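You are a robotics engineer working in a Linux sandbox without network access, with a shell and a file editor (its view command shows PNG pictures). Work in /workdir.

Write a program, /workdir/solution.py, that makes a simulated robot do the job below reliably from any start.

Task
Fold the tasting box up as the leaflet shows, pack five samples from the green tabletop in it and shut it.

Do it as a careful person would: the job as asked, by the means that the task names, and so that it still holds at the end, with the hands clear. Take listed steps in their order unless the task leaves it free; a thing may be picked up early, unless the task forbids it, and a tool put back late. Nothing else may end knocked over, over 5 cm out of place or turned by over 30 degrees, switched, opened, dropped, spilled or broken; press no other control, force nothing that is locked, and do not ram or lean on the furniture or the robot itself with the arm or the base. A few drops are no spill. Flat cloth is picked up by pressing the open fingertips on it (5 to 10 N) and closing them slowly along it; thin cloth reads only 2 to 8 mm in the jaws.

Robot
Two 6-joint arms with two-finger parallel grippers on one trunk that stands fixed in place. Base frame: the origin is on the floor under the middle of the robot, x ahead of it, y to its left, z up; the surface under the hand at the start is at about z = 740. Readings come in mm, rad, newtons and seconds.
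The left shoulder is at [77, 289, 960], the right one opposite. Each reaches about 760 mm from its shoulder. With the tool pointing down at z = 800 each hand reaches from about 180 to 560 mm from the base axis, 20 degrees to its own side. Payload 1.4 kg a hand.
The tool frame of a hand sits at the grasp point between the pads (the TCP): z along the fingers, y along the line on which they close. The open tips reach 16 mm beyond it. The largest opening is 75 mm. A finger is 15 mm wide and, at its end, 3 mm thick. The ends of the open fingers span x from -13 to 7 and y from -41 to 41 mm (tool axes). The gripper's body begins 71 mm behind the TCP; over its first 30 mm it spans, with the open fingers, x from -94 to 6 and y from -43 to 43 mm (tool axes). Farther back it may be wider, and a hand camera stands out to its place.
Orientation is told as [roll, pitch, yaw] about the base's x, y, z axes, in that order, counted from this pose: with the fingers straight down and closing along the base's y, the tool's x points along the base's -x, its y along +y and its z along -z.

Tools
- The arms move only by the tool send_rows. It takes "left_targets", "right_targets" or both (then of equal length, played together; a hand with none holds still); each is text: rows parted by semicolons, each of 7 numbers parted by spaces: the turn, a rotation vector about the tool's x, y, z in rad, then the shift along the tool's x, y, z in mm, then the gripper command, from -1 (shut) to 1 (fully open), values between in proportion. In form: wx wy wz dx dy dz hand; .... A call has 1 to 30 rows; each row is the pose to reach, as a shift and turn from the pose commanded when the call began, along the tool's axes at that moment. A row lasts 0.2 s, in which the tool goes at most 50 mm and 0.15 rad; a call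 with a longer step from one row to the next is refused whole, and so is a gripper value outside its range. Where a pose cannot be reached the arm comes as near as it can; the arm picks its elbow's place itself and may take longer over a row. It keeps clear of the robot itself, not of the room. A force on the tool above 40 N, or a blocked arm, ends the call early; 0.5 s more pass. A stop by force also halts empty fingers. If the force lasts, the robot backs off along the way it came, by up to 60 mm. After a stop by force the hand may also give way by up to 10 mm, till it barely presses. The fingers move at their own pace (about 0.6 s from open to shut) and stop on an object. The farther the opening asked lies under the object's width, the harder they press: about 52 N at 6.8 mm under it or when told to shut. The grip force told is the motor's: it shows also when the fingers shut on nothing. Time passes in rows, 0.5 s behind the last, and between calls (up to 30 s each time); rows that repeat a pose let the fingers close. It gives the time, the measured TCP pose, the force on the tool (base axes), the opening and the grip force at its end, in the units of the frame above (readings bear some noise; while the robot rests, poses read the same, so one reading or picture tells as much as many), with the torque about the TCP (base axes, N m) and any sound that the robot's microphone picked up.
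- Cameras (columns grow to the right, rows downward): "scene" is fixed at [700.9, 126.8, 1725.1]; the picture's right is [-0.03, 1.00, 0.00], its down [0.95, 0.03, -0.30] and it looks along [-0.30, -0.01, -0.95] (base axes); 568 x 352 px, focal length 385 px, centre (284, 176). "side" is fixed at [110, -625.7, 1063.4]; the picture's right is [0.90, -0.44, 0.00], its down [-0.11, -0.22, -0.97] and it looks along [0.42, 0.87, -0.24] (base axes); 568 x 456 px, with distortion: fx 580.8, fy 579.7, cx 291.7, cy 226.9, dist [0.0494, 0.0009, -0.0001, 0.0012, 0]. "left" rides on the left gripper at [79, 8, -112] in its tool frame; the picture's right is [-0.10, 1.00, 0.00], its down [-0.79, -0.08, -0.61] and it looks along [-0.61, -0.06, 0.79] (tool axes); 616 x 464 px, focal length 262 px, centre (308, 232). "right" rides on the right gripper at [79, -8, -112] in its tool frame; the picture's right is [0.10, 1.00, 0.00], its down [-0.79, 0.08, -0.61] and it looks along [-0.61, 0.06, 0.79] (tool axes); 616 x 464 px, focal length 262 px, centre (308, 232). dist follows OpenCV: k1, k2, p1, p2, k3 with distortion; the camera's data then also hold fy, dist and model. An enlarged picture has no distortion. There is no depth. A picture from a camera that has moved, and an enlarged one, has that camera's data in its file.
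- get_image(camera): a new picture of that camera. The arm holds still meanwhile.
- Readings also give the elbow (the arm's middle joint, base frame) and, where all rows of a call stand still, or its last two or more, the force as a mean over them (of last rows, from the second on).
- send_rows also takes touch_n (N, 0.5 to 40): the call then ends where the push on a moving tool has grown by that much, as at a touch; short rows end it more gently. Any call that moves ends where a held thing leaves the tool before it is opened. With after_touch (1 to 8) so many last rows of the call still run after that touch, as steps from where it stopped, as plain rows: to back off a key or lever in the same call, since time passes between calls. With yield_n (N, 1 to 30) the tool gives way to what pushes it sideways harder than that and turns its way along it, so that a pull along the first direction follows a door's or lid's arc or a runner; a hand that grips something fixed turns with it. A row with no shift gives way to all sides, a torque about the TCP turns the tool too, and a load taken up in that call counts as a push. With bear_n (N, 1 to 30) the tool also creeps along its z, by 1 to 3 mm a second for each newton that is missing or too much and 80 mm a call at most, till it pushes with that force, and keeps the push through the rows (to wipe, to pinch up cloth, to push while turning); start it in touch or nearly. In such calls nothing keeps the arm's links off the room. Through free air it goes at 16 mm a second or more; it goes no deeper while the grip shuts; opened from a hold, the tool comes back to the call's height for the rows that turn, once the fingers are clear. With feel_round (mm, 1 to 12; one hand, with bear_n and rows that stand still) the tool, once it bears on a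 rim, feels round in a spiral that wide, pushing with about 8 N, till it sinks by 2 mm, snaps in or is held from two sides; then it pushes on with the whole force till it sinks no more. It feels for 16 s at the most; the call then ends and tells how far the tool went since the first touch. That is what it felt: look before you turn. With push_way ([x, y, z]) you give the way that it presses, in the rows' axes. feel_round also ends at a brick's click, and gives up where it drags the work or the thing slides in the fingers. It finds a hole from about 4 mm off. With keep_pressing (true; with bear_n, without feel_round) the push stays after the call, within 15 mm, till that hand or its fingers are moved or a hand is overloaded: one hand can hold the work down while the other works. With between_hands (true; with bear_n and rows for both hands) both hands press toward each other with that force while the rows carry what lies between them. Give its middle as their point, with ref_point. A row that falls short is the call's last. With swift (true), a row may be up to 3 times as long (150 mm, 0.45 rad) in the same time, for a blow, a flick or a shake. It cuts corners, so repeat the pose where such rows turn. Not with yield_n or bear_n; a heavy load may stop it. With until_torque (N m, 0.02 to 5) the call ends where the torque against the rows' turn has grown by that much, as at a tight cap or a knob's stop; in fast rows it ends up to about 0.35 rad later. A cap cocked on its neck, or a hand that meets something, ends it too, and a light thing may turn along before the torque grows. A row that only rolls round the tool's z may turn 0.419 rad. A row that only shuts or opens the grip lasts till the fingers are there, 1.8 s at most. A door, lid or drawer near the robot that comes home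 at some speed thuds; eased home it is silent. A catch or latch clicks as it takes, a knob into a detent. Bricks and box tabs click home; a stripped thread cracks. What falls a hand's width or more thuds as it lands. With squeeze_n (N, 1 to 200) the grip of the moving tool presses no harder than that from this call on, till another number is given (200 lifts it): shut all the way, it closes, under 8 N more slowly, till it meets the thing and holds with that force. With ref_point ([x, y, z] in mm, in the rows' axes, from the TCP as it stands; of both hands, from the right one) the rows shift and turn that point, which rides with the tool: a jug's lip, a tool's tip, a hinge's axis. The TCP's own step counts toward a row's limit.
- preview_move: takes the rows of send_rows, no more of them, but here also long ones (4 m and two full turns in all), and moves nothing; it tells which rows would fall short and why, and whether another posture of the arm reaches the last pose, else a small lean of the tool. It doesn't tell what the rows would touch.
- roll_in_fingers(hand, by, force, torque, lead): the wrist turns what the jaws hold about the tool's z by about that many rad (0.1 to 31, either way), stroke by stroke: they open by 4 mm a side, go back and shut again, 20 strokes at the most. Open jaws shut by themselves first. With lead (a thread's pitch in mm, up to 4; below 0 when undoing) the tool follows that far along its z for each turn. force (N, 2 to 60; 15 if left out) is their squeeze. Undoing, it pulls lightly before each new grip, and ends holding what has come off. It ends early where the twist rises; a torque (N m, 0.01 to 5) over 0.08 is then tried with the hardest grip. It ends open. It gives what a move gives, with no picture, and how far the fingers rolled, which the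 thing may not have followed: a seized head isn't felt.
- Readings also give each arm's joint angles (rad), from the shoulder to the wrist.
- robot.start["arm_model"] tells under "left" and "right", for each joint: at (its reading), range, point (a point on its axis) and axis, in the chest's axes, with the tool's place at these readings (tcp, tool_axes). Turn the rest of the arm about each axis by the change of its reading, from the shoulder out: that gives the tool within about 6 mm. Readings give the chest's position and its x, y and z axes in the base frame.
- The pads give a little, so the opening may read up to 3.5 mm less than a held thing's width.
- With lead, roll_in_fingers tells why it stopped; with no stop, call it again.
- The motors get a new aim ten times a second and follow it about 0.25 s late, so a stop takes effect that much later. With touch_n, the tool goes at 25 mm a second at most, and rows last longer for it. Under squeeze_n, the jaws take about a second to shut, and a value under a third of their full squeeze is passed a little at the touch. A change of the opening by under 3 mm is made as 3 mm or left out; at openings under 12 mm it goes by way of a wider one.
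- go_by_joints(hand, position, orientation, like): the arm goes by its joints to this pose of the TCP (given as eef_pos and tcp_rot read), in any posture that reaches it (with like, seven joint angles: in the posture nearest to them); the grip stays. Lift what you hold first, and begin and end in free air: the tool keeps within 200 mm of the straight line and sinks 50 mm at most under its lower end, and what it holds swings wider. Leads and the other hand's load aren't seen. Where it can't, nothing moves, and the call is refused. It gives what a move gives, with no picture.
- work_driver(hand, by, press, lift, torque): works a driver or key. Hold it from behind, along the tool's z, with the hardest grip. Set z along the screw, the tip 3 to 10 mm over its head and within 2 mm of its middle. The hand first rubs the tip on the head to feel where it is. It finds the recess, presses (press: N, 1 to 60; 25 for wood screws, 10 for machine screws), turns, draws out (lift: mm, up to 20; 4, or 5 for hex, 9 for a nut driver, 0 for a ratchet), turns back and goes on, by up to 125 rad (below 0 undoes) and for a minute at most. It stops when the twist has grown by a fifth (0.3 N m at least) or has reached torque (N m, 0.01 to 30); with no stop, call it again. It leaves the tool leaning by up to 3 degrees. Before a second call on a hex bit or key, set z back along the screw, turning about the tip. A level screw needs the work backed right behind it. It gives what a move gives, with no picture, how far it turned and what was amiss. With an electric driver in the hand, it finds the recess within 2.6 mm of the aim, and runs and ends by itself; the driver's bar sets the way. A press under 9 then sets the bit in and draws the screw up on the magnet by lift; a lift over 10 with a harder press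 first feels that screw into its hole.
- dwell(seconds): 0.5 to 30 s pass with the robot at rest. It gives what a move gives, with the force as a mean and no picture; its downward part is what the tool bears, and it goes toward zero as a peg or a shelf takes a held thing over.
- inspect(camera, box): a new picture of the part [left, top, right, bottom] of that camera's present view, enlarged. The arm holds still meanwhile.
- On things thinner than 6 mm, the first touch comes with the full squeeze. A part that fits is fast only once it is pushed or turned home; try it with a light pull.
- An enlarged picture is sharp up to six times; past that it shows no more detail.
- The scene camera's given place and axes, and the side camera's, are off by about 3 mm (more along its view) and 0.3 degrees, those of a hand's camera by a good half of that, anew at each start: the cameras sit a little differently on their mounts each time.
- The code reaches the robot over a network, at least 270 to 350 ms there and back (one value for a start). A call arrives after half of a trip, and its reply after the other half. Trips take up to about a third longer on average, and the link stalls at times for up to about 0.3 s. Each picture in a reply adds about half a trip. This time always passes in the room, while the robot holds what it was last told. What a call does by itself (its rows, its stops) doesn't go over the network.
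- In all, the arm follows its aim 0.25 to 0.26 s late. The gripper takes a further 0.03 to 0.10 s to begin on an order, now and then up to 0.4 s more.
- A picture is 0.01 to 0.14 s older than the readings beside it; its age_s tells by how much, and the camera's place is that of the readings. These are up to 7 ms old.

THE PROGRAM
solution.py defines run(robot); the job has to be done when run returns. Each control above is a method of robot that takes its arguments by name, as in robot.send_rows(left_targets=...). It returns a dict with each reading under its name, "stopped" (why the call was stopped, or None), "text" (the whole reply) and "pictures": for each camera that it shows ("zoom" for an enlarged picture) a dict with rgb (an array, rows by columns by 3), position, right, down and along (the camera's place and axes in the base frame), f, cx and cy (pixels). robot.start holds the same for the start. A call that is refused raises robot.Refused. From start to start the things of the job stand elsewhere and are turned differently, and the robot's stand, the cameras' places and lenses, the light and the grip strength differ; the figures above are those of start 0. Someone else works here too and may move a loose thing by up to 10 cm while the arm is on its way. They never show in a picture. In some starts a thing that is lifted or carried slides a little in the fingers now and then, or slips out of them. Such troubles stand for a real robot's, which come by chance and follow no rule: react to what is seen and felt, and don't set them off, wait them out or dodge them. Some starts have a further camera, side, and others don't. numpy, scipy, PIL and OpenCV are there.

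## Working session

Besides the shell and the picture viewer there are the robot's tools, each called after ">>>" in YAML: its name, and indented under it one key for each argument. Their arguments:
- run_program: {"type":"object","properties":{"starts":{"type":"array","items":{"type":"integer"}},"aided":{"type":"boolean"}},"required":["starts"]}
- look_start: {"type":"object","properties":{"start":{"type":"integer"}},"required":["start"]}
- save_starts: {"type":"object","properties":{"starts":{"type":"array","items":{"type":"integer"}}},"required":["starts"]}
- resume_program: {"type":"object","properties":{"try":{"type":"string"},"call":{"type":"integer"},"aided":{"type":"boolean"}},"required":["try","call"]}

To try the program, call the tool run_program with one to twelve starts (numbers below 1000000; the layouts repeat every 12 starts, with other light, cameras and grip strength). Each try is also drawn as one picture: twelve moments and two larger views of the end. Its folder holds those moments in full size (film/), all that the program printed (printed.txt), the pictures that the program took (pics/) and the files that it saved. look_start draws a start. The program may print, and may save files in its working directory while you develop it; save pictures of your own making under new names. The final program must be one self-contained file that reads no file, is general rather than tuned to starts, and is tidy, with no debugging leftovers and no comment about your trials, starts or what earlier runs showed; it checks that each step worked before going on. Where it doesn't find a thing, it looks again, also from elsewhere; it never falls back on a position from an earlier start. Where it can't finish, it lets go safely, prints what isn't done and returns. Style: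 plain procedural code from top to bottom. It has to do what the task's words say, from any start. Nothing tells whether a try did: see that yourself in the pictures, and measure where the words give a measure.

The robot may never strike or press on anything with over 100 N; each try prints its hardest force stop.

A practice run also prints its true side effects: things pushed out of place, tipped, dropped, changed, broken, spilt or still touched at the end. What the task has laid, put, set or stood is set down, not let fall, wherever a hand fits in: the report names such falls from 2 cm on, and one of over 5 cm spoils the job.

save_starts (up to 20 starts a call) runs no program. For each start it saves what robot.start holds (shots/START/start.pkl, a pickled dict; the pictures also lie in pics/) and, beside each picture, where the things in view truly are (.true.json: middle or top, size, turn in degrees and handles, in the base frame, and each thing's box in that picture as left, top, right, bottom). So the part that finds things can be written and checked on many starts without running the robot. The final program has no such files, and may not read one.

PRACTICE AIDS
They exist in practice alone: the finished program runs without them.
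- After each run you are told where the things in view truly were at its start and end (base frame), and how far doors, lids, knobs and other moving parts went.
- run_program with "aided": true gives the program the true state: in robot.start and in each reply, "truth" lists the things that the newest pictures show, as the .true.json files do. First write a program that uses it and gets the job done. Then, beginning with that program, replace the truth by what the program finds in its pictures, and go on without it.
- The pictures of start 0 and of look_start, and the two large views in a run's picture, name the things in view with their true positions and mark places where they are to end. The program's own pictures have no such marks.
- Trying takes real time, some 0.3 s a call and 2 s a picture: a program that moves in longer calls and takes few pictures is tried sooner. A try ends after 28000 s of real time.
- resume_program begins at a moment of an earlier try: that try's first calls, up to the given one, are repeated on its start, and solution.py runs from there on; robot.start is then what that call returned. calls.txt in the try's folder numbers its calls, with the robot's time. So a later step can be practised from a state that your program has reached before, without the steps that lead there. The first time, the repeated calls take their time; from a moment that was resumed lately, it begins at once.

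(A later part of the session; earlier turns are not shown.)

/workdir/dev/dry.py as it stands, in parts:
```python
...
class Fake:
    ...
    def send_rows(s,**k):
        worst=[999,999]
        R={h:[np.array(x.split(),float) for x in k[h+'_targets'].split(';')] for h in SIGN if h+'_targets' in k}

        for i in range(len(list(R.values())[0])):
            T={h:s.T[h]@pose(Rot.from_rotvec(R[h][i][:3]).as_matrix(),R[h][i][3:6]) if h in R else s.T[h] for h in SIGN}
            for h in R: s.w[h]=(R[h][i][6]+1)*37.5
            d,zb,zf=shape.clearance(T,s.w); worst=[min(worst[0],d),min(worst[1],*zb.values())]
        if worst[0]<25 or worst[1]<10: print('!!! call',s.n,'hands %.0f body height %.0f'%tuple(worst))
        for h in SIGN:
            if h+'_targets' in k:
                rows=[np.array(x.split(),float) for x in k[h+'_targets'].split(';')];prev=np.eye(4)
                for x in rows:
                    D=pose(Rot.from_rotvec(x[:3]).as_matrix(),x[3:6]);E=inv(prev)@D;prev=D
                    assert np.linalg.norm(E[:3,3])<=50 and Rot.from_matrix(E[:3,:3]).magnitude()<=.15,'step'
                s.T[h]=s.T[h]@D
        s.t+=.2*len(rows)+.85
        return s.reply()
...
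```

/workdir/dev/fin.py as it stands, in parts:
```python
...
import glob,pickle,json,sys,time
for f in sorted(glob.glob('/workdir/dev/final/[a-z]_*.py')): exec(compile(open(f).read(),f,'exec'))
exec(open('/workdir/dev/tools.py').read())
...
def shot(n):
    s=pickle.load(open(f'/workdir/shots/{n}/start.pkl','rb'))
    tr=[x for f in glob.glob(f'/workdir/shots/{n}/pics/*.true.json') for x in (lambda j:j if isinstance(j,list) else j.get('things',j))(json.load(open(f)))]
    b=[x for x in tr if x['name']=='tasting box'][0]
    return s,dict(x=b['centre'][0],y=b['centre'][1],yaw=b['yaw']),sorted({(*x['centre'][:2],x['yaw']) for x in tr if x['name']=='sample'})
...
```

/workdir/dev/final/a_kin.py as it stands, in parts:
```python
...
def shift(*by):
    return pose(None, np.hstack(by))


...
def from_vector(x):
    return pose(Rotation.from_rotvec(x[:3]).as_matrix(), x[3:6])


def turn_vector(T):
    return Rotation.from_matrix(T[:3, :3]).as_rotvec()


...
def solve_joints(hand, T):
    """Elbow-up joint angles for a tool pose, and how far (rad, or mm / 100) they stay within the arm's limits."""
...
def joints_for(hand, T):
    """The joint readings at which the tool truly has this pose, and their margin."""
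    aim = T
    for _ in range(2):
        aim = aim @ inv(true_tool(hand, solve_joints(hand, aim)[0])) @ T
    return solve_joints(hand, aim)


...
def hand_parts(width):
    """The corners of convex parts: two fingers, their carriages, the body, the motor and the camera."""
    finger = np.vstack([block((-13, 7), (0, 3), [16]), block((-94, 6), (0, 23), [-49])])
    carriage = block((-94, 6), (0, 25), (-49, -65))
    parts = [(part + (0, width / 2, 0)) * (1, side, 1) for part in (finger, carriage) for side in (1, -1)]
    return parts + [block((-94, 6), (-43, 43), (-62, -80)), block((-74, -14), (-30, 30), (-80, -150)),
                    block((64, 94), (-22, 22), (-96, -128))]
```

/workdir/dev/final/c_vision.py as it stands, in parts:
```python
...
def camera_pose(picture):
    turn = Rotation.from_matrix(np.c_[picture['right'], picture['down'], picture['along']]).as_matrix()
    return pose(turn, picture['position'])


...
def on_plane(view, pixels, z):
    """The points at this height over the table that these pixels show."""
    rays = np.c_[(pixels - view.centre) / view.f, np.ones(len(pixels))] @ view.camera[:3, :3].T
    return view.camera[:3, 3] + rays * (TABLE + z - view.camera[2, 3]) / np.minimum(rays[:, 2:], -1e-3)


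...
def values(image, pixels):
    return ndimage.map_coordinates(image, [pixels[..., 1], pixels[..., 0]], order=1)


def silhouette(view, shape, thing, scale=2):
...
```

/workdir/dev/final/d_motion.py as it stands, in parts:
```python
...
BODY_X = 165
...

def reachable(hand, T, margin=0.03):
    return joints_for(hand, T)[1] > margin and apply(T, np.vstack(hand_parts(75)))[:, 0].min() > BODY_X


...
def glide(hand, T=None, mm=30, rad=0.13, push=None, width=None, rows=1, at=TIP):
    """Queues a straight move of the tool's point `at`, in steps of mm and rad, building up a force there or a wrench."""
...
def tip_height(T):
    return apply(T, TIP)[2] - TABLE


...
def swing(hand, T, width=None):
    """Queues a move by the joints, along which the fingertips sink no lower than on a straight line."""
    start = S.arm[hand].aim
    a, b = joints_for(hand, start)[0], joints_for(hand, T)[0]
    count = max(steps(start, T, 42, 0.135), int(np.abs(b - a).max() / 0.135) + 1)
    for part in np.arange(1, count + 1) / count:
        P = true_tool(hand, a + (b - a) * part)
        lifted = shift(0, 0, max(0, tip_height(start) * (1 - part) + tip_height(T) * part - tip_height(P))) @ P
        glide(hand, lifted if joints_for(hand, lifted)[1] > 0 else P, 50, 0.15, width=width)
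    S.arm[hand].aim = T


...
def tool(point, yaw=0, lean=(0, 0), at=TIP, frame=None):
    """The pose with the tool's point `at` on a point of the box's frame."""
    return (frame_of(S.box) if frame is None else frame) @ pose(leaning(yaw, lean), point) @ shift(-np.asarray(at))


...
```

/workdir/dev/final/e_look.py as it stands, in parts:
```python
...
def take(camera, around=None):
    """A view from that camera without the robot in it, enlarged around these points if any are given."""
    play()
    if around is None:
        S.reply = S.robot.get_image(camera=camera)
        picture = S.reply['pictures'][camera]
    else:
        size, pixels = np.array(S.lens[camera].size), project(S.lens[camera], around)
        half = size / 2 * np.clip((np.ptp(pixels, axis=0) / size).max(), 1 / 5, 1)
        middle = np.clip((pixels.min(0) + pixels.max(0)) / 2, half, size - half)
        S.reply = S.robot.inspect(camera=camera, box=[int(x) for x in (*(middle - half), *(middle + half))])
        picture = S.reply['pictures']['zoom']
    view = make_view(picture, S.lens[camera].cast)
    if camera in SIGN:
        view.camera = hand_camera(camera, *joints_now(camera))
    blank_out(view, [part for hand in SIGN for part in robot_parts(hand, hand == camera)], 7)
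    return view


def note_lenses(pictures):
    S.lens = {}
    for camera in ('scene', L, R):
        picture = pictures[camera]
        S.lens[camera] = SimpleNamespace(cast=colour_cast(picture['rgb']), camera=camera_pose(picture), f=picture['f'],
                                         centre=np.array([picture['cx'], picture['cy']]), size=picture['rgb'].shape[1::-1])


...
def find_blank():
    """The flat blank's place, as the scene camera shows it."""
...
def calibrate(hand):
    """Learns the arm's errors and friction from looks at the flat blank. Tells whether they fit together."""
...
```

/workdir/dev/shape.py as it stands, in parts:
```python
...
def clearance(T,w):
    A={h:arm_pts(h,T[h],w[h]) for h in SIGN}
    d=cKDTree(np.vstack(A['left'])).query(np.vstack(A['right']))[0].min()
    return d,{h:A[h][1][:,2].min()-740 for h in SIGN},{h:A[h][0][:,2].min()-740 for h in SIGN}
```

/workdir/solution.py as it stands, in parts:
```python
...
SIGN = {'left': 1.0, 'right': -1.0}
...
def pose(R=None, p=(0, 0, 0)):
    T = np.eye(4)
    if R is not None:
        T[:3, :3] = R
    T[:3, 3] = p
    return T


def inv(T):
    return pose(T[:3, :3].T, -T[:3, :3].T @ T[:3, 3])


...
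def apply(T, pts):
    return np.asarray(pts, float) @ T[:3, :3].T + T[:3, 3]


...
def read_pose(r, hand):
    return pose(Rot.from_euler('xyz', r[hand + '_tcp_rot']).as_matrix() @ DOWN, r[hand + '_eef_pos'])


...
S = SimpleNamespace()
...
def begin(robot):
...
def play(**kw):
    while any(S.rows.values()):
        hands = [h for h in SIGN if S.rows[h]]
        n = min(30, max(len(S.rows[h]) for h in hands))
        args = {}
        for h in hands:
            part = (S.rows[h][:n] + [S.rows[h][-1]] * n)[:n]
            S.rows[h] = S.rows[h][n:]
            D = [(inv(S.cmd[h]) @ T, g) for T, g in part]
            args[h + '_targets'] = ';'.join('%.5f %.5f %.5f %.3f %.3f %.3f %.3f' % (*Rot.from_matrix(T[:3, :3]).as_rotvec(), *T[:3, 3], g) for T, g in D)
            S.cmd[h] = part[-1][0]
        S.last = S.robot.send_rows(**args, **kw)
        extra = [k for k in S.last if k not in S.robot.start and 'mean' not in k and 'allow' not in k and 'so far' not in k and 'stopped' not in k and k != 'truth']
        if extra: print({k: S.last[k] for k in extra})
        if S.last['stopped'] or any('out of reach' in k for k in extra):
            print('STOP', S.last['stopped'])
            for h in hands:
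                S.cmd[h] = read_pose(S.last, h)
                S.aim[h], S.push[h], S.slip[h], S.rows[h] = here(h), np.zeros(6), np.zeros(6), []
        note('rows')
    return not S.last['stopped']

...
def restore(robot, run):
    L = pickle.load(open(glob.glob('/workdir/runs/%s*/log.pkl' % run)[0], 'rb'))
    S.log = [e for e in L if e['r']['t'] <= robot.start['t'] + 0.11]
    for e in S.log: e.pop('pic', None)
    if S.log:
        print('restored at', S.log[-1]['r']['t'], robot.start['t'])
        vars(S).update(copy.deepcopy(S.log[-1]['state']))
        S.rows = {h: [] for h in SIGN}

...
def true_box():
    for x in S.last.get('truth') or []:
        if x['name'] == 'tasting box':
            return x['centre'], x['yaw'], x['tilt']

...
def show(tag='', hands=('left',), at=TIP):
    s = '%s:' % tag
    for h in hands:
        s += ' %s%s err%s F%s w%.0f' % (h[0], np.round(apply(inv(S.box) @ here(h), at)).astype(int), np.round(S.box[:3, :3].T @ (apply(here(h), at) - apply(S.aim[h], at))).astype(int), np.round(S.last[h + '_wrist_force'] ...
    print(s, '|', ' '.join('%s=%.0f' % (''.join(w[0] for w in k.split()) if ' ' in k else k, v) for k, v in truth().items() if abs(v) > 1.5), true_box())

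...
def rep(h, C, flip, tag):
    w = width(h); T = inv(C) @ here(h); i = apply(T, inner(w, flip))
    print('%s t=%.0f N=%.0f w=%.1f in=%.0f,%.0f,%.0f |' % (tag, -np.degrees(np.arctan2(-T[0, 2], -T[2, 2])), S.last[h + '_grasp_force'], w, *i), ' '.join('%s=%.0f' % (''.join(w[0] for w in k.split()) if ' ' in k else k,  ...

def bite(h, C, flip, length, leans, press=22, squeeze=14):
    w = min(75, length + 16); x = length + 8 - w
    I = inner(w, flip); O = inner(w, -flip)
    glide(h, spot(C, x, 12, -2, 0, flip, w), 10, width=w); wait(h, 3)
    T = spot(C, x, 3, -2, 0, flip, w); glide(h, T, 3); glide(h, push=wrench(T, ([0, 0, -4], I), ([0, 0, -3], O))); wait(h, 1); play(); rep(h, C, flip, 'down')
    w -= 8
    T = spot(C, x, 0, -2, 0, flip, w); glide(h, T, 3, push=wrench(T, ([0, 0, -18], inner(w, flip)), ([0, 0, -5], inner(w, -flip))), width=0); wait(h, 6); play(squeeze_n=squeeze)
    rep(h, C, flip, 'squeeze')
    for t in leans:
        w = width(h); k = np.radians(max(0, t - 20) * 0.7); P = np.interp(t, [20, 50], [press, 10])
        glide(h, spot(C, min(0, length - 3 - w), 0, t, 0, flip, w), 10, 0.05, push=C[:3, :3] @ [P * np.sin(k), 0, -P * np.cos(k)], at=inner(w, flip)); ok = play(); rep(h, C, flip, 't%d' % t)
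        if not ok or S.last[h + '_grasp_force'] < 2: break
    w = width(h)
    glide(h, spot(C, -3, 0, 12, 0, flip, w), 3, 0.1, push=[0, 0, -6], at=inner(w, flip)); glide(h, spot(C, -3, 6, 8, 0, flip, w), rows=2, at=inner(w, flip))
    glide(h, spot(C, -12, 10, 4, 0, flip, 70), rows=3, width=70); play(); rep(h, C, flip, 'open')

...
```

```bash
cd /workdir; python3 - <<'P'
p='/workdir/dev/final/e_look.py'; s=open(p).read()
s=s.replace("S.reply = S.robot.get_image(camera=camera)","S.reply = {**S.reply, **S.robot.get_image(camera=camera)}")
s=s.replace("""        S.reply = S.robot.inspect(camera=camera, box=[int(x) for x in (*(middle - half), *(middle + half))])""",
"""        part = [int(x) for x in (*(middle - half), *(middle + half))]
        S.reply = {**S.reply, **S.robot.inspect(camera=camera, box=part)}""")
open(p,'w').write(s)
P
cat > dev/z_dev.py <<'E'
# ================================================================ DEV ONLY
import pickle, copy, time, glob, os, traceback
np.set_printoptions(precision=1, suppress=True, linewidth=200)
LOG, SNAP, VERB = [], [], []
def say(*a):
    VERB.append('%4.0f ' % S.reply['t'] + ' '.join(map(str, a)))
def fmt(b):
    return ' '.join('%s=%.0f' % (''.join(w[0] for w in k.split()) if ' ' in k else k, v) for k, v in b.items() if abs(v) > 0.5 or k in PLACE)
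def state():
    return copy.deepcopy({k: v for k, v in vars(S).items() if k not in ('robot', 'reply', 'overview')})
class Spy:
    def __init__(s, robot): s.r, s.n, s.start, s.Refused = robot, 0, robot.start, robot.Refused
    def __getattr__(s, name):
        def call(**k):
            r = getattr(s.r, name)(**k); s.n += 1
            LOG.append(dict(n=s.n, call=name, r={a: b for a, b in r.items() if a not in ('pictures', 'text')},
                            arm={h: (a.command.copy(), a.aim.copy(), a.slip.copy(), a.push.copy()) for h, a in S.arm.items()}))
            if r.get('pictures'): S.__dict__['_pic'] = list(r['pictures'].values())[0]
            extra = {a: r[a] for a in r if a not in s.start and 'mean' not in a and 'allow' not in a and 'so far' not in a and a != 'truth'}
            if extra or r.get('stopped'): say('#%d' % s.n, name, 'STOP %s' % r['stopped'] if r.get('stopped') else '', extra)
            return r
        return call
def wrap(name, after=None, before=None):
    if name not in globals(): return
    f = globals()[name]
    def g(*a, **k):
        if before: before(*a, **k)
        r = f(*a, **k)
        if after: after(r, *a, **k)
        return r
    globals()[name] = g
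def _took(v, camera, *a, **k):
    p = S.__dict__.pop('_pic')
    if not DRY: LOG[-1]['view'] = dict(cam=camera, png=cv2.imencode('.png', p['rgb'])[1], pic={a: b for a, b in p.items() if a != 'rgb'}, camera=v.camera, cast=S.lens[camera].cast,
                           clear=np.packbits(v.clear > 0), box=dict(getattr(S, 'box', {})))
    v.n = S.robot.n
wrap('take', _took)
def _fitted(r, hand, sightings):
    LOG[-1]['sightings'] = (hand, list(sightings), r)
wrap('fit_errors', _fitted)
def _calibrated(r, hand):
    e = [x for x in LOG if 'sightings' in x][-1]['sightings']
    say('cal', hand, r, len(e[1]), e[2][1], 'fric', S.arm[hand].friction * 1000); say('   ', e[2][0])
wrap('calibrate', _calibrated)
def dump():
    pickle.dump(dict(log=LOG, snap=SNAP), open('log.pkl', 'wb')); open('verb.txt', 'w').write('\n'.join(VERB) + '\n')
DRY = False
E
cat > dev/exp.py <<'E'
def run(robot):
    t0 = time.time()
    begin(Spy(robot)); note_lenses(robot.start['pictures'])
    try:
        S.box = find_blank(); say('blank', S.box)
        for hand in SIGN: calibrate(hand)
        S.overview = take('scene')
        print('done', S.reply['t'], 'wall', time.time() - t0, time.strftime('%H:%M:%S'))
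    finally:
        dump()
E
cat > f.sh <<'E'
#!/bin/bash
# f.sh [extra files]: final pieces + dev wrapper + extras -> solution.py ; f.sh final -> the final program alone
cd /workdir; { for f in dev/final/[a-z]_*.py; do cat $f; echo; echo; done
if [ "$1" != final ]; then cat dev/z_dev.py; echo; for f in "$@"; do cat dev/$f.py; echo; done; fi; } | python3 -c "import sys;print(sys.stdin.read().rstrip())" > solution.py; python3 -m py_compile solution.py
E
chmod +x f.sh
cat > dev/dry2.py <<'E'
# dry run: perfect arms, pictures drawn from what the program expects. usage: dry2.py START [START..]
import sys,os,pickle,json,glob,importlib,numpy as np,cv2,time
sys.path.insert(0,'/workdir');sys.path.insert(0,'/workdir/dev');os.makedirs('/tmp/dry',exist_ok=True);os.chdir('/tmp/dry')
import solution as P, shape
from scipy.spatial.transform import Rotation as Rot
EDGE=[290,240,190,340,190,340,290,190,240,290,340,190];FOOT=[660,630,575,745,570,735,655,565,612,650,710,590]
P.DRY=True; P.USUAL_ERRORS[:]=0; P.USUAL_FRICTION[:]=0; P.STIFFNESS[:]*=float(os.environ.get('K',1))
class Fake:
    class Refused(Exception): pass
    def __init__(s,n):
        s.start=pickle.load(open(f'/workdir/shots/{n}/start.pkl','rb'));s.T={h:P.read_pose(s.start,h) for h in P.SIGN};s.t=0;s.n=0;s.np=0;s.w={h:75 for h in P.SIGN};s.k=n%12
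        tr=[x for f in glob.glob(f'/workdir/shots/{n}/pics/*.true.json') for x in (lambda j:j if isinstance(j,list) else j.get('things',j))(json.load(open(f)))]
        b=[x for x in tr if x['name']=='tasting box'][0]; s.box=dict(x=b['centre'][0],y=b['centre'][1],yaw=b['yaw'])
        s.samples=[dict(x=x,y=y,yaw=w+90) for x,y,w in sorted({(*x['centre'][:2],x['yaw']) for x in tr if x['name']=='sample'})]
        s.mount={h:P.inv(s.T[h])@P.camera_pose(s.start['pictures'][h]) for h in P.SIGN}; s.held=None; s.worst={}
    def reply(s,**k):
        r=dict(s.start,pictures={});r['t']=s.t;s.n+=1
        for h in P.SIGN:
            r[h+'_gripper_width']=s.w[h] if s.w[h]>1 else 24.0 if h=='right' and s.held else getattr(P,'W0',2.6); r[h+'_grasp_force']=20
            r[h+'_eef_pos']=s.T[h][:3,3].tolist();r[h+'_tcp_rot']=Rot.from_matrix(s.T[h][:3,:3]@P.DOWN).as_euler('xyz').tolist()
        return {**r,**k}
    def note(s,what,v,lim):
        if v<lim:
            key=(getattr(P,'STEP','?'),what); s.worst[key]=min(s.worst.get(key,(999,0)),(round(v),s.n))
    def send_rows(s,**k):
        R={h:[np.array(x.split(),float) for x in k[h+'_targets'].split(';')] for h in P.SIGN if h+'_targets' in k}
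        prev=dict(s.T)
        for i in range(len(list(R.values())[0])):
            T={h:s.T[h]@P.from_vector(R[h][i]) if h in R else s.T[h] for h in P.SIGN}
            for h in R:
                s.w[h]=(R[h][i][6]+1)*37.5; D=P.inv(prev[h])@T[h]
                assert np.linalg.norm(D[:3,3])<=50 and np.linalg.norm(P.turn_vector(D))<=.15,'step'
                pts=P.apply(T[h],np.vstack(P.hand_parts(s.w[h])))
                s.note(h+' body x',pts[:,0].min(),P.BODY_X); s.note(h+' joints',100*P.solve_joints(h,T[h])[1],0)
                s.note(h+' leaflet',(FOOT[s.k]+0.3*(pts[:,2]-740)-pts[:,0])[pts[:,1]>-60].min(initial=99),10)
                if h=='right':
                    tip=P.apply(T[h],P.TIP)
                    if s.held and s.w[h]>26: s.held.update(x=tip[0],y=tip[1]); s.held=None
                    elif s.held: s.held.update(x=tip[0],y=tip[1])
                    elif s.w[h]<1 and tip[2]<760: s.held=next((x for x in s.samples if np.hypot(x['x']-tip[0],x['y']-tip[1])<25),None)
            prev=T
            if i%2==0 or i==len(R[h])-1:
                d,zb,zf=shape.clearance(T,s.w); s.note('hands',d,22); s.note('body height',min(zb.values()),12)
        s.T=T; s.t+=.2*len(R[h])+.85
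        return s.reply(**({'heard':'click, click'} if k.get('squeeze_n')==15 else {}))
    def go_by_joints(s,hand,position,orientation,**k):
        s.T[hand]=P.pose(Rot.from_euler('xyz',orientation).as_matrix()@P.DOWN,position);return s.reply()
    def dwell(s,seconds): s.t+=seconds; return s.reply()
    def get_image(s,camera,box=None):
        p=dict(s.start['pictures'][camera]); H,W=p['rgb'].shape[:2]; s.np+=1; s.t+=.5
        if camera in P.SIGN:
            C=s.T[camera]@s.mount[camera]; p.update(position=C[:3,3],right=C[:3,0],down=C[:3,1],along=C[:3,2])
        if box:
            z=W/(box[2]-box[0]); p.update(f=p['f']*z,cx=(p['cx']-box[0])*z,cy=(p['cy']-box[1])*z)
        v=P.SimpleNamespace(camera=P.camera_pose(p),f=p['f'],centre=np.array([p['cx'],p['cy']])-.5,card=np.zeros((H,W)))
        px=np.stack(np.meshgrid(np.arange(W),np.arange(H)),-1).reshape(-1,2); g=P.on_plane(v,px,0).reshape(H,W,3)
        I=np.zeros((H,W,3))+(150,105,85); I[(g[...,0]>EDGE[s.k])&(g[...,0]<900)&(g[...,1]<400)&(g[...,1]>-600)]=(130,165,130)
        I[(g[...,0]>FOOT[s.k])&(g[...,0]<900)&(g[...,1]<350)&(g[...,1]>-60)]=(220,220,220)
        def paint(sh,th,c):
            m=cv2.resize(P.silhouette(v,sh,th).astype(np.float32),(W,H),interpolation=cv2.INTER_AREA)[...,None]; I[:]=I*(1-m)+m*c
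        for x in s.samples: paint(P.SAMPLE,x,(110,30,30))
        paint(P.BOX,getattr(P.S,'box',s.box),(195,165,120))
        p['rgb']=(I*np.exp([P.S.lens[camera].cast[0],0,-P.S.lens[camera].cast[1]])).clip(0,255).astype(np.uint8)
        return s.reply(pictures={'zoom' if box else camera:p})
    def inspect(s,camera,box): return s.get_image(camera,box)
    def __getattr__(s,n): return lambda **k:s.reply()
for n in sys.argv[1:]:
    vars(P.S).clear(); P.LOG.clear(); P.VERB.clear(); P.SNAP.clear()
    f=Fake(int(n)); P.FAKE=f; t=time.time(); P.run(f); print('== start',n,'time %.0f calls %d pics %d cpu %.0f'%(f.t,f.n,f.np,time.time()-t),f.worst)
    if os.environ.get('V'): print('\n'.join(P.VERB))
E
./f.sh exp && V=1 python3 dev/dry2.py 0 2
```

```text
done 154.39999999999998 wall 32.058441400527954 02:06:28
== start 0 time 154 calls 65 pics 31 cpu 32 {('?', 'left body x'): (160, 27)}
   4 blank {'x': 419.3008854520044, 'y': 137.00153245759682, 'yaw': 5.004940065900142}
  81 cal left True 14 [0.6 0.7 0.9 1.6 0.6 0.8 0.6 0.8 0.5 0.3 0.6 0.8 0.5 0.8] fric [ 0. -0. -0. -0.  0.  0.]
  81     [-0.  -6.3  3.5 -1.1  0.4 -0.1  0.   0.4  0.2  0.9  2.4  0.  -0.  -0.   0.   0.  -0.   0.  -0.2  0.9  0.   1.1 -0.3 -0.1  0.3 -0.1 -0.  -0.   0.   0.5]
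 149 cal right True 14 [0.5 0.7 0.7 1.1 0.8 0.5 0.7 0.8 1.3 0.8 0.9 0.9 1.  0.9] fric [0. 0. 0. 0. 0. 0.]
 149     [ 0.1 -2.5 -1.   2.4  0.2  0.3  0.   0.1  0.2  1.1  5.3  0.  -0.  -0.   0.  -0.   0.   0.   1.  -0.2  0.1  0.7  0.7 -0.5  1.4  0.  -0.   0.   0.1  0.8]
done 121.99999999999999 wall 32.10440540313721 02:07:01
== start 2 time 122 calls 61 pics 31 cpu 32 {('?', 'left body x'): (163, 15)}
   4 blank {'x': 326.77226598115186, 'y': 118.81655557233546, 'yaw': 10.978339159273252}
  61 cal left True 14 [0.9 0.7 1.  0.4 0.8 0.6 0.5 0.7 0.3 0.9 0.6 0.6 1.1 0.4] fric [ 0.  0.  0.  0. -0. -0.]
  61     [ 0.  -7.2  3.7 -2.5 -0.1  0.2 -0.   0.3  0.6  0.5  3.2  0.   0.   0.  -0.  -0.  -0.  -0.  -0.4  0.3 -0.   0.8 -0.2 -0.2  1.   0.4  0.4 -0.1  0.3  0.6]
 117 cal right True 14 [0.9 0.8 0.7 0.4 0.8 1.2 0.9 0.8 0.4 0.6 0.5 0.9 1.  0.7] fric [-0. -0.  0. -0.  0.  0.]
 117     [ 0.1 -0.5  2.  -1.1 -3.   0.8  0.  -0.1  0.2  0.7  4.9 -0.  -0.   0.  -0.   0.   0.   0.  -2.1 -1.   0.1  0.9  0.5  0.6  0.2 -0.2 -0.1 -0.1 -0.3  0.8]
```

```bash
cd /workdir; python3 - <<'P'
p='/workdir/dev/final/d_motion.py'; s=open(p).read()
s=s.replace("""        lifted = shift(0, 0, max(0, tip_height(start) * (1 - part) + tip_height(T) * part - tip_height(P))) @ P
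        glide(hand, lifted if joints_for(hand, lifted)[1] > 0 else P, 50, 0.15, width=width)""",
"""        up = max(0, tip_height(start) * (1 - part) + tip_height(T) * part - tip_height(P))
        clear = shift(max(0, min(BODY_X + 25, rear(start), rear(T)) - rear(P)), 0, up) @ P
        glide(hand, clear if joints_for(hand, clear)[1] > 0 else P, 50, 0.15, width=width)""")
s=s.replace("""def reachable(hand, T, margin=0.03):
    return joints_for(hand, T)[1] > margin and apply(T, np.vstack(hand_parts(75)))[:, 0].min() > BODY_X
""","""def rear(T):
    \"\"\"How near a hand in this pose comes to the robot's trunk, as its least x.\"\"\"
    return apply(T, np.vstack(hand_parts(75)))[:, 0].min()


def reachable(hand, T, margin=0.03):
    return joints_for(hand, T)[1] > margin and rear(T) > BODY_X
""")
open(p,'w').write(s)
P
cat > dev/exp.py <<'E'
def probe(hand):
    rnd = np.random.default_rng(int(S.box['x'])); out = []
    for k in range(40):
        while True:
            x, y, z, yaw, a, b = rnd.uniform((130, -150, 10, -130, -70, -70), (330, 420, 260, 130, 70, 70))
            T = tool((x, y * SIGN[hand], z), yaw, (a, b), frame=shift(0, 0, TABLE))
            if solve_joints(hand, T)[1] > 0.05 and 90 < rear(T) < 200: break
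        D = inv(S.arm[hand].command) @ T
        r = S.robot.r.preview_move(**{hand + '_targets': ' '.join('%.4f' % v for v in (*turn_vector(D), *D[:3, 3], 1))})
        out.append((hand, T, {a: b for a, b in r.items() if a not in S.robot.start or a == 'text'}))
    return out
def run(robot):
    t0 = time.time()
    begin(Spy(robot)); note_lenses(robot.start['pictures'])
    try:
        S.box = find_blank(); say('blank', S.box)
        for hand in SIGN: calibrate(hand)
        S.overview = take('scene')
        print('done', S.reply['t'], 'wall', time.time() - t0, time.strftime('%H:%M:%S'))
        if not DRY: SNAP.append(probe(L) + probe(R))
    finally:
        dump()
E
./f.sh exp && python3 dev/dry2.py 0
```

```text
done 154.39999999999998 wall 34.77917218208313 02:07:53
== start 0 time 154 calls 65 pics 31 cpu 35 {}
```

>>> run_program:
  starts: [1,2,5,7]

```text
start 1: the program ran to its end; ended at 198 s after 143 calls; force stops 0; side effects: none; picture: runs/047_start1/film.png
truly, at the start (base frame, mm): tasting box middle [448.0, 135.0, 741.0], turned 7.0 degrees; sample middle [459.0, -127.0, 751.0], turned -95.0 degrees; tasting box inside top [448.0, 137.0, 743.0], turned 7.0 degrees; sample middle [586.0, -145.0, 751.0], turned -96.0 degrees; sample middle [337.0, -111.0, 751.0], turned -96.0 degrees; sample middle [277.0, -69.0, 751.0], turned -82.0 degrees; sample middle [523.0, -116.0, 751.0], turned -88.0 degrees; tasting box left side middle [327.0, 120.0, 741.0], turned to -0.0 degrees (shut 90.0, open 0.0); tasting box left front ear middle [340.0, 18.0, 741.0], turned to -0.0 degrees (shut 90.0, open 0.0); tasting box left back ear middle [314.0, 221.0, 741.0], turned to 0.0 degrees (shut 90.0, open 0.0); tasting box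 front wall middle [461.0, 34.0, 741.0], turned to -0.0 degrees (shut 90.0, open 0.0); tasting box wall top middle [464.0, 5.0, 741.0], turned to 0.0 degrees (shut 90.0, open 0.0); tasting box inner wall middle [468.0, -23.0, 741.0], turned to 0.0 degrees (shut 90.0, open 0.0); tasting box back wall middle [435.0, 237.0, 741.0], turned to 0.0 degrees (shut 90.0, open 0.0); salver middle [400.0, -298.0, 750.0], turned -90.0 degrees; tasting box left lid wing middle [312.0, 322.0, 741.0], turned to 0.0 degrees (shut 90.0, open 0.0)
truly, at the end (base frame, mm): tasting box middle [448.0, 135.0, 741.0], turned 7.0 degrees; sample middle [459.0, -127.0, 751.0], turned -95.0 degrees; tasting box inside top [448.0, 137.0, 743.0], turned 7.0 degrees; sample middle [586.0, -145.0, 751.0], turned -96.0 degrees; sample middle [337.0, -111.0, 751.0], turned -96.0 degrees; sample middle [277.0, -69.0, 751.0], turned -82.0 degrees; sample middle [523.0, -116.0, 751.0], turned -88.0 degrees; tasting box lid flap middle [411.0, 425.0, 741.0], turned to -0.0 degrees (shut 90.0, open 0.0); tasting box left lid wing middle [312.0, 322.0, 741.0], turned to 0.0 degrees (shut 90.0, open 0.0); tasting box lid middle [423.0, 333.0, 741.0], turned to 0.0 degrees (shut 90.0, open 0.0); salver middle [400.0, -298.0, 750.0], turned -90.0 degrees; tasting box left back ear middle [314.0, 221.0, 741.0], turned to 0.0 degrees (shut 90.0, open 0.0); tasting box right lid wing middle [533.0, 350.0, 741.0], turned to 0.0 degrees (shut 90.0, open 0.0); tasting box back wall middle [435.0, 237.0, 741.0], turned to 0.0 degrees (shut 90.0, open 0.0); tasting box right back ear middle [556.0, 252.0, 741.0], turned to 0.0 degrees (shut 90.0, open 0.0); tasting box left side middle [327.0, 120.0, 741.0],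 turned to -0.0 degrees (shut 90.0, open 0.0)
truly, parts that move: tasting box left side turns from 90 (shut) to 0 (open) degrees: -0 at the start, -0 to -0 on the way, -0 at the end; tasting box left front ear turns from 90 (shut) to 0 (open) degrees: -0 at the start, -0 to -0 on the way, -0 at the end; tasting box left back ear turns from 90 (shut) to 0 (open) degrees: 0 at the start, 0 to 0 on the way, 0 at the end; tasting box front wall turns from 90 (shut) to 0 (open) degrees: -0 at the start, -0 to -0 on the way, -0 at the end; tasting box wall top turns from 90 (shut) to 0 (open) degrees: 0 at the start, 0 to 0 on the way, 0 at the end; tasting box inner wall turns from 90 (shut) to 0 (open) degrees: 0 at the start, 0 to 0 on the way, 0 at the end; tasting box back wall turns from 90 (shut) to 0 (open) degrees: 0 at the start, 0 to 0 on the way, 0 at the end; tasting box left lid wing turns from 90 (shut) to 0 (open) degrees: 0 at the start, 0 to 0 on the way, 0 at the end
done 169.0 wall 223.3960223197937 02:12:19

start 2: the program ran to its end; ended at 189 s after 143 calls; force stops 0; side effects: none; picture: runs/047_start2/film.png
truly, at the start (base frame, mm): tasting box middle [327.0, 119.0, 741.0], turned 11.0 degrees; sample middle [339.0, -158.0, 751.0], turned -73.0 degrees; tasting box inside top [326.0, 121.0, 743.0], turned 11.0 degrees; sample middle [242.0, -139.0, 751.0], turned -70.0 degrees; sample middle [460.0, -127.0, 751.0], turned -93.0 degrees; sample middle [410.0, -180.0, 751.0], turned -86.0 degrees; sample middle [515.0, -108.0, 751.0], turned -90.0 degrees; tasting box front wall middle [347.0, 19.0, 741.0], turned to -0.0 degrees (shut 90.0, open 0.0); tasting box wall top middle [353.0, -9.0, 741.0], turned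 to 0.0 degrees (shut 90.0, open 0.0); tasting box inner wall middle [358.0, -37.0, 741.0], turned to 0.0 degrees (shut 90.0, open 0.0); tasting box left side middle [207.0, 95.0, 741.0], turned to -0.0 degrees (shut 90.0, open 0.0); tasting box left front ear middle [227.0, -6.0, 741.0], turned to -0.0 degrees (shut 90.0, open 0.0); tasting box right side middle [446.0, 143.0, 741.0], turned to -0.0 degrees (shut 90.0, open 0.0); tasting box right front ear middle [467.0, 43.0, 741.0], turned to -0.0 degrees (shut 90.0, open 0.0); tasting box back wall middle [306.0, 219.0, 741.0], turned to 0.0 degrees (shut 90.0, open 0.0); tasting box left back ear middle [187.0, 195.0, 741.0], turned to 0.0 degrees (shut 90.0, open 0.0)
truly, at the end (base frame, mm): tasting box middle [327.0, 119.0, 741.0], turned 11.0 degrees; sample middle [339.0, -158.0, 751.0], turned -73.0 degrees; tasting box inside top [326.0, 121.0, 743.0], turned 11.0 degrees; sample middle [242.0, -139.0, 751.0], turned -70.0 degrees; sample middle [460.0, -127.0, 751.0], turned -93.0 degrees; sample middle [410.0, -180.0, 751.0], turned -86.0 degrees; sample middle [515.0, -108.0, 751.0], turned -90.0 degrees; tasting box lid flap middle [269.0, 405.0, 741.0], turned to -0.0 degrees (shut 90.0, open 0.0); salver middle [350.0, -348.0, 750.0], turned -90.0 degrees; tasting box lid middle [287.0, 314.0, 741.0], turned to 0.0 degrees (shut 90.0, open 0.0); tasting box right lid wing middle [396.0, 340.0, 741.0], turned to 0.0 degrees (shut 90.0, open 0.0); tasting box left lid wing middle [177.0, 295.0, 741.0], turned to 0.0 degrees (shut 90.0, open 0.0); tasting box back wall middle [306.0, 219.0, 741.0], turned to 0.0 degrees (shut 90.0, open 0.0); tasting box right back ear middle [426.0, 243.0, 741.0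], turned to 0.0 degrees (shut 90.0, open 0.0); tasting box left back ear middle [187.0, 195.0, 741.0], turned to 0.0 degrees (shut 90.0, open 0.0); tasting box right side middle [446.0, 143.0, 741.0], turned to -0.0 degrees (shut 90.0, open 0.0)
truly, parts that move: tasting box front wall turns from 90 (shut) to 0 (open) degrees: -0 at the start, -0 to -0 on the way, -0 at the end; tasting box wall top turns from 90 (shut) to 0 (open) degrees: 0 at the start, 0 to 0 on the way, 0 at the end; tasting box inner wall turns from 90 (shut) to 0 (open) degrees: 0 at the start, 0 to 0 on the way, 0 at the end; tasting box left side turns from 90 (shut) to 0 (open) degrees: -0 at the start, -0 to -0 on the way, -0 at the end; tasting box left front ear turns from 90 (shut) to 0 (open) degrees: -0 at the start, -0 to -0 on the way, -0 at the end; tasting box right side turns from 90 (shut) to 0 (open) degrees: -0 at the start, -0 to -0 on the way, -0 at the end; tasting box right front ear turns from 90 (shut) to 0 (open) degrees: -0 at the start, -0 to -0 on the way, -0 at the end; tasting box back wall turns from 90 (shut) to 0 (open) degrees: 0 at the start, 0 to 0 on the way, 0 at the end
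done 161.3 wall 217.69821786880493 02:12:13

start 5: the program ran to its end; ended at 193 s after 142 calls; force stops 0; side effects: none; picture: runs/047_start5/film.png
truly, at the start (base frame, mm): tasting box middle [530.0, 31.0, 741.0], turned 20.0 degrees; sample middle [467.0, -202.0, 751.0], turned -81.0 degrees; tasting box inside top [530.0, 32.0, 743.0], turned 20.0 degrees; sample middle [710.0, -226.0, 751.0], turned -119.0 degrees; sample middle [535.0, -242.0, 751.0], turned -89.0 degrees; sample middle [395.0, -220.0, 751.0], turned -100.0 degrees; sample middle [606.0, -278.0, 751.0], turned -116.0 degrees; tasting box left back ear middle [381.0, 86.0, 741.0], turned to 0.0 degrees (shut 90.0, open 0.0); tasting box left side middle [415.0, -10.0, 741.0], turned to -0.0 degrees (shut 90.0, open 0.0); tasting box left lid wing middle [357.0, 184.0, 741.0], turned to 0.0 degrees (shut 90.0, open 0.0); tasting box left front ear middle [450.0, -107.0, 741.0], turned to -0.0 degrees (shut 90.0, open 0.0); tasting box back wall middle [496.0, 127.0, 741.0], turned to 0.0 degrees (shut 90.0, open 0.0); tasting box lid middle [463.0, 219.0, 741.0], turned to 0.0 degrees (shut 90.0, open 0.0); salver middle [500.0, -448.0, 750.0], turned -90.0 degrees; tasting box inner wall middle [584.0, -119.0, 741.0], turned to 0.0 degrees (shut 90.0, open 0.0); tasting box wall top middle [574.0, -93.0, 741.0], turned to 0.0 degrees (shut 90.0, open 0.0)
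truly, at the end (base frame, mm): tasting box middle [530.0, 31.0, 741.0], turned 20.0 degrees; sample middle [467.0, -202.0, 751.0], turned -81.0 degrees; tasting box inside top [530.0, 32.0, 743.0], turned 20.0 degrees; sample middle [710.0, -226.0, 751.0], turned -119.0 degrees; sample middle [535.0, -242.0, 751.0], turned -89.0 degrees; sample middle [395.0, -220.0, 751.0], turned -100.0 degrees; sample middle [606.0, -278.0, 751.0], turned -116.0 degrees; salver middle [500.0, -448.0, 750.0], turned -90.0 degrees; tasting box lid flap middle [432.0, 306.0, 741.0], turned to -0.0 degrees (shut 90.0, open 0.0); tasting box left lid wing middle [357.0, 184.0, 741.0], turned to 0.0 degrees (shut 90.0, open 0.0); tasting box lid middle [463.0, 219.0, 741.0], turned to 0.0 degrees (shut 90.0, open 0.0); tasting box right lid wing middle [567.0, 259.0, 741.0], turned to 0.0 degrees (shut 90.0, open 0.0)
truly, parts that move: tasting box left back ear turns from 90 (shut) to 0 (open) degrees: 0 at the start, 0 to 0 on the way, 0 at the end; tasting box left side turns from 90 (shut) to 0 (open) degrees: -0 at the start, -0 to -0 on the way, -0 at the end; tasting box left lid wing turns from 90 (shut) to 0 (open) degrees: 0 at the start, 0 to 0 on the way, 0 at the end; tasting box left front ear turns from 90 (shut) to 0 (open) degrees: -0 at the start, -0 to -0 on the way, -0 at the end; tasting box back wall turns from 90 (shut) to 0 (open) degrees: 0 at the start, 0 to 0 on the way, 0 at the end; tasting box lid turns from 90 (shut) to 0 (open) degrees: 0 at the start, 0 to 0 on the way, 0 at the end; tasting box inner wall turns from 90 (shut) to 0 (open) degrees: 0 at the start, 0 to 0 on the way, 0 at the end; tasting box wall top turns from 90 (shut) to 0 (open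) degrees: 0 at the start, 0 to 0 on the way, 0 at the end
done 165.6 wall 217.90287351608276 02:12:13

start 7: the program ran to its end; ended at 199 s after 142 calls; force stops 0; side effects: none; picture: runs/047_start7/film.png
truly, at the start (base frame, mm): tasting box middle [348.0, 45.0, 741.0], turned -21.0 degrees; sample middle [540.0, -226.0, 751.0], turned -100.0 degrees; tasting box inside top [349.0, 47.0, 743.0], turned -21.0 degrees; sample middle [423.0, -194.0, 751.0], turned -61.0 degrees; sample middle [256.0, -227.0, 751.0], turned -97.0 degrees; sample middle [516.0, -102.0, 751.0], turned -88.0 degrees; sample middle [323.0, -228.0, 751.0], turned -91.0 degrees; tasting box left front ear middle [198.0, -8.0, 741.0], turned to -0.0 degrees (shut 90.0, open 0.0); tasting box front wall middle [312.0, -51.0, 741.0], turned to -0.0 degrees (shut 90.0, open 0.0); tasting box left side middle [234.0, 88.0, 741.0], turned to -0.0 degrees (shut 90.0, open 0.0); tasting box wall top middle [302.0, -78.0, 741.0], turned to 0.0 degrees (shut 90.0, open 0.0); tasting box inner wall middle [292.0, -104.0, 741.0], turned to 0.0 degrees (shut 90.0, open 0.0); salver middle [350.0, -398.0, 750.0], turned -90.0 degrees; tasting box left back ear middle [270.0, 183.0, 741.0], turned to 0.0 degrees (shut 90.0, open 0.0); tasting box right front ear middle [426.0, -94.0, 741.0], turned to -0.0 degrees (shut 90.0, open 0.0); tasting box back wall middle [384.0, 141.0, 741.0], turned to 0.0 degrees (shut 90.0, open 0.0)
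truly, at the end (base frame, mm): tasting box middle [348.0, 45.0, 741.0], turned -21.0 degrees; sample middle [540.0, -226.0, 751.0], turned -100.0 degrees; tasting box inside top [349.0, 47.0, 743.0], turned -21.0 degrees; sample middle [423.0, -194.0, 751.0], turned -61.0 degrees; sample middle [256.0, -227.0, 751.0], turned -97.0 degrees; sample middle [516.0, -102.0, 751.0], turned -88.0 degrees; sample middle [323.0, -228.0, 751.0], turned -91.0 degrees; salver middle [350.0, -398.0, 750.0], turned -90.0 degrees; tasting box left lid wing middle [315.0, 274.0, 741.0], turned to 0.0 degrees (shut 90.0, open 0.0); tasting box lid flap middle [451.0, 318.0, 741.0], turned to -0.0 degrees (shut 90.0, open 0.0); tasting box lid middle [418.0, 231.0, 741.0], turned to 0.0 degrees (shut 90.0, open 0.0); tasting box left back ear middle [270.0, 183.0, 741.0], turned to 0.0 degrees (shut 90.0, open 0.0); tasting box back wall middle [384.0, 141.0, 741.0], turned to 0.0 degrees (shut 90.0, open 0.0); tasting box inner wall middle [292.0, -104.0, 741.0], turned to 0.0 degrees (shut 90.0, open 0.0); tasting box right lid wing middle [524.0, 195.0, 741.0], turned to 0.0 degrees (shut 90.0, open 0.0)
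truly, parts that move: tasting box left front ear turns from 90 (shut) to 0 (open) degrees: -0 at the start, -0 to -0 on the way, -0 at the end; tasting box front wall turns from 90 (shut) to 0 (open) degrees: -0 at the start, -0 to -0 on the way, -0 at the end; tasting box left side turns from 90 (shut) to 0 (open) degrees: -0 at the start, -0 to -0 on the way, -0 at the end; tasting box wall top turns from 90 (shut) to 0 (open) degrees: 0 at the start, 0 to 0 on the way, 0 at the end; tasting box inner wall turns from 90 (shut) to 0 (open) degrees: 0 at the start, 0 to 0 on the way, 0 at the end; tasting box left back ear turns from 90 (shut) to 0 (open) degrees: 0 at the start, 0 to 0 on the way, 0 at the end; tasting box right front ear turns from 90 (shut) to 0 (open) degrees: -0 at the start, -0 to -0 on the way, -0 at the end; tasting box back wall turns from 90 (shut) to 0 (open) degrees: 0 at the start, 0 to 0 on the way, 0 at the end
done 168.2 wall 228.5284993648529 02:12:24
```

```bash
cd /workdir; ls runs | tail -4; for r in $(ls runs | tail -4); do cat runs/$r/verb.txt | cut -c1-260; done
```

```text
047_start2
047_start5
047_start7
closing_ok.py
   3 #2 get_image  {'taken': ''}
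   3 #3 inspect  {'2.64 times; it has an f, cx and cy of its own': ''}
   3 blank {'x': 338.0937187391072, 'y': 120.38871030548783, 'yaw': 11.525756609108544}
  10 #5 get_image  {'taken': ''}
  14 #7 get_image  {'taken': ''}
  18 #9 get_image  {'taken': ''}
  23 #11 get_image  {'taken': ''}
  27 #13 get_image  {'taken': ''}
  31 #15 get_image  {'taken': ''}
  36 #17 get_image  {'taken': ''}
  41 #19 get_image  {'taken': ''}
  46 #21 get_image  {'taken': ''}
  51 #23 get_image  {'taken': ''}
  56 #25 get_image  {'taken': ''}
  63 #27 get_image  {'taken': ''}
  76 #30 get_image  {'taken': ''}
  81 #32 get_image  {'taken': ''}
  81 cal left True 14 [2.2 1.2 1.8 1.3 2.1 2.8 2.5 1.2 3.5 1.2 1.1 1.2 2.2 1.3] fric [ 4.2 15.1 13.   9.1 12.6  8.3]
  81     [  7.2  -4.2  10.3 -15.1  42.8 -20.2  -0.    0.9   2.5   7.9  27.1   0.   -3.8  -1.   -1.4  -1.3   0.1  -0.4  -4.6 -21.3  -4.6  13.   -2.6  -1.4   2.1   3.7   2.7   1.3   2.6   1.2]
  89 #34 get_image  {'taken': ''}
  94 #36 get_image  {'taken': ''}
  98 #38 get_image  {'taken': ''}
 102 #40 get_image  {'taken': ''}
 106 #42 get_image  {'taken': ''}
 112 #44 get_image  {'taken': ''}
 116 #46 get_image  {'taken': ''}
 120 #48 get_image  {'taken': ''}
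 124 #50 get_image  {'taken': ''}
 129 #52 get_image  {'taken': ''}
 133 #54 get_image  {'taken': ''}
 137 #56 get_image  {'taken': ''}
 143 #58 get_image  {'taken': ''}
 156 #61 get_image  {'taken': ''}
 156 cal right True 12 [2.4 1.5 2.6 1.5 1.  1.6 0.8 2.  3.3 1.5 0.7 1.7] fric [ 5.8 17.7 14.4  9.  16.   8.6]
 156     [ -5.7 -12.7  18.4  24.3 -37.2  -5.8   0.    1.5   1.3   8.   11.6   0.   -2.4  -1.1  -0.6   0.2  -1.6  -0.4  -3.3 -22.3  -3.7  21.7   1.9  -4.6  -0.1  -2.1  -3.    2.5  -1.1   2.8]
 161 #63 get_image  {'taken': ''}
   3 #2 get_image  {'taken': ''}
   3 #3 inspect  {'1.87 times; it has an f, cx and cy of its own': ''}
   3 blank {'x': 530.3174490322882, 'y': 36.41351919808811, 'yaw': 19.85692499415991}
  10 #5 get_image  {'taken': ''}
  14 #7 get_image  {'taken': ''}
  20 #9 get_image  {'taken': ''}
  27 #11 get_image  {'taken': ''}
  33 #13 get_image  {'taken': ''}
  39 #15 get_image  {'taken': ''}
  43 #17 get_image  {'taken': ''}
  50 #19 get_image  {'taken': ''}
  55 #21 get_image  {'taken': ''}
  60 #23 get_image  {'taken': ''}
  66 #25 get_image  {'taken': ''}
  72 #27 get_image  {'taken': ''}
  76 #29 get_image  {'taken': ''}
  81 #31 get_image  {'taken': ''}
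  81 cal left True 14 [1.2 1.3 2.  1.5 1.3 0.7 2.5 1.9 3.1 1.8 2.1 2.4 0.8 2. ] fric [ 6.4 18.4 13.4 12.4 12.7 10.9]
  81     [  3.4   0.1   4.6 -30.2  26.5 -23.4  -0.    1.1   0.7   9.1  22.4  -0.   -4.1  -1.   -1.1  -0.8  -0.8  -0.9  -3.8 -26.2  -2.2  -6.9   1.4  -3.9  -1.1  -0.5   0.1  -0.3   0.   -2.6]
  88 #33 get_image  {'taken': ''}
  92 #35 get_image  {'taken': ''}
  96 #37 get_image  {'taken': ''}
 101 #39 get_image  {'taken': ''}
 108 #41 get_image  {'taken': ''}
 112 #43 get_image  {'taken': ''}
 116 #45 get_image  {'taken': ''}
 120 #47 get_image  {'taken': ''}
 127 #49 get_image  {'taken': ''}
 132 #51 get_image  {'taken': ''}
 137 #53 get_image  {'taken': ''}
 144 #55 get_image  {'taken': ''}
 149 #57 get_image  {'taken': ''}
 159 #60 get_image  {'taken': ''}
 159 cal right True 13 [0.7 1.5 1.2 0.8 1.4 0.8 3.7 1.1 1.1 1.4 2.1 1.5 2.1] fric [ 5.1 19.  16.2 17.8 11.9  9. ]
 159     [  0.2  -4.5   0.2 -17.9  -0.7  13.9  -0.    0.8   0.7   7.5  15.1   0.   -3.8  -1.   -1.2  -1.3  -0.9  -0.2   2.9 -11.3   0.1  -2.6   6.2  -3.3   1.9  -0.2  -0.2   0.7   1.5   1.2]
 166 #62 get_image  {'taken': ''}
   3 #2 get_image  {'taken': ''}
   3 #3 inspect  {'1.84 times; it has an f, cx and cy of its own': ''}
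   3 blank {'x': 343.42438175031015, 'y': 40.94427575279965, 'yaw': -20.65953335173489}
  10 #5 get_image  {'taken': ''}
  14 #7 get_image  {'taken': ''}
  19 #9 get_image  {'taken': ''}
  22 #11 get_image  {'taken': ''}
  27 #13 get_image  {'taken': ''}
  32 #15 get_image  {'taken': ''}
  38 #17 get_image  {'taken': ''}
  43 #19 get_image  {'taken': ''}
  49 #21 get_image  {'taken': ''}
  54 #23 get_image  {'taken': ''}
  58 #25 get_image  {'taken': ''}
  64 #27 get_image  {'taken': ''}
  70 #29 get_image  {'taken': ''}
  84 #32 get_image  {'taken': ''}
  84 cal left True 14 [1.9 2.  1.8 2.1 1.5 0.7 1.3 0.9 1.7 1.2 0.9 2.2 1.4 2.5] fric [ 5.  16.9 13.9 14.1 12.6 12.2]
  84     [  4.2 -10.7   6.8 -45.2  -3.   48.2  -0.    1.3   0.2   6.9  19.8   0.   -3.9  -0.4  -0.9  -1.    0.7   0.1  -0.1 -16.7  -2.7 -14.3  -0.6  -3.8  -0.8  -1.2  -1.2  -1.2  -0.3   2.7]
  92 #34 get_image  {'taken': ''}
  96 #36 get_image  {'taken': ''}
 101 #38 get_image  {'taken': ''}
 107 #40 get_image  {'taken': ''}
 112 #42 get_image  {'taken': ''}
 117 #44 get_image  {'taken': ''}
 124 #46 get_image  {'taken': ''}
 131 #48 get_image  {'taken': ''}
 136 #50 get_image  {'taken': ''}
 141 #52 get_image  {'taken': ''}
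 147 #54 get_image  {'taken': ''}
 152 #56 get_image  {'taken': ''}
 157 #58 get_image  {'taken': ''}
 162 #60 get_image  {'taken': ''}
 162 cal right True 14 [2.3 2.8 1.2 0.9 1.1 2.2 0.9 2.2 0.8 1.3 2.5 2.4 1.2 0.6] fric [ 5.3 21.2 19.3 14.3 11.4 11.3]
 162     [  2.   -4.1   2.2  35.9   5.9  45.9  -0.    1.5   0.1   8.6  13.6  -0.   -4.1  -2.5   0.3   0.5  -1.5  -0.5   3.3 -17.9   1.3   4.7  -3.3  -5.    1.2  -2.1  -0.6  -0.5   3.3   1.2]
 168 #62 get_image  {'taken': ''}cat: runs/closing_ok.py/verb.txt: Not a directory
```

```bash
cd /workdir; ls -la runs/closing_ok.py; diff -q runs/closing_ok.py runs/045_start0/solution.py; ls runs | tail -7
python3 - <<'P'
import pickle,glob,collections
C=collections.Counter()
for f in sorted(glob.glob('/workdir/runs/047*/log.pkl')):
    D=pickle.load(open(f,'rb'))
    for h,T,r in D['snap'][0]:
        import re
        C[re.sub(r'[-\d.]+','N',r['text'])[:330]]+=1
for k,v in C.most_common(8): print(v,k)
print(D['snap'][0][0][2])
P
```

```text
-rw-r--r-- 1 agent agent 33196 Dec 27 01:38 runs/closing_ok.py
044_start0
045_start0
047_start1
047_start2
047_start5
047_start7
closing_ok.py
218 every row is in reach
27 right hand would fall short: row N (row N: the arm would meet the robot's body; short by N mm and N rad; no clear posture reaches the last pose from here)
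23 left hand would fall short: row N (row N: the arm would meet the robot's body; short by N mm and N rad; no clear posture reaches the last pose from here)
21 left hand would fall short: row N (row N: the arm would meet the robot's body; short by N mm and N rad; no clear posture reaches the last pose from here; it does with the tool turned by [N, N, N] rad about the base axes)
18 right hand would fall short: row N (row N: the arm would meet the robot's body; short by N mm and N rad; no clear posture reaches the last pose from here; it does with the tool turned by [N, N, N] rad about the base axes)
6 left hand would fall short: row N (row N: the arm would meet the robot's body; short by N mm and N rad; another posture of the arm reaches the last pose)
6 right hand would fall short: row N (row N: the arm would meet the robot's body; short by N mm and N rad; another posture of the arm reaches the last pose)
1 right hand would fall short: row N (row N: joint N at its end (N is at the shoulder); short by N mm and N rad; another posture of the arm reaches the last pose)
{'text': 'every row is in reach', 'every row is in reach': ''}
```

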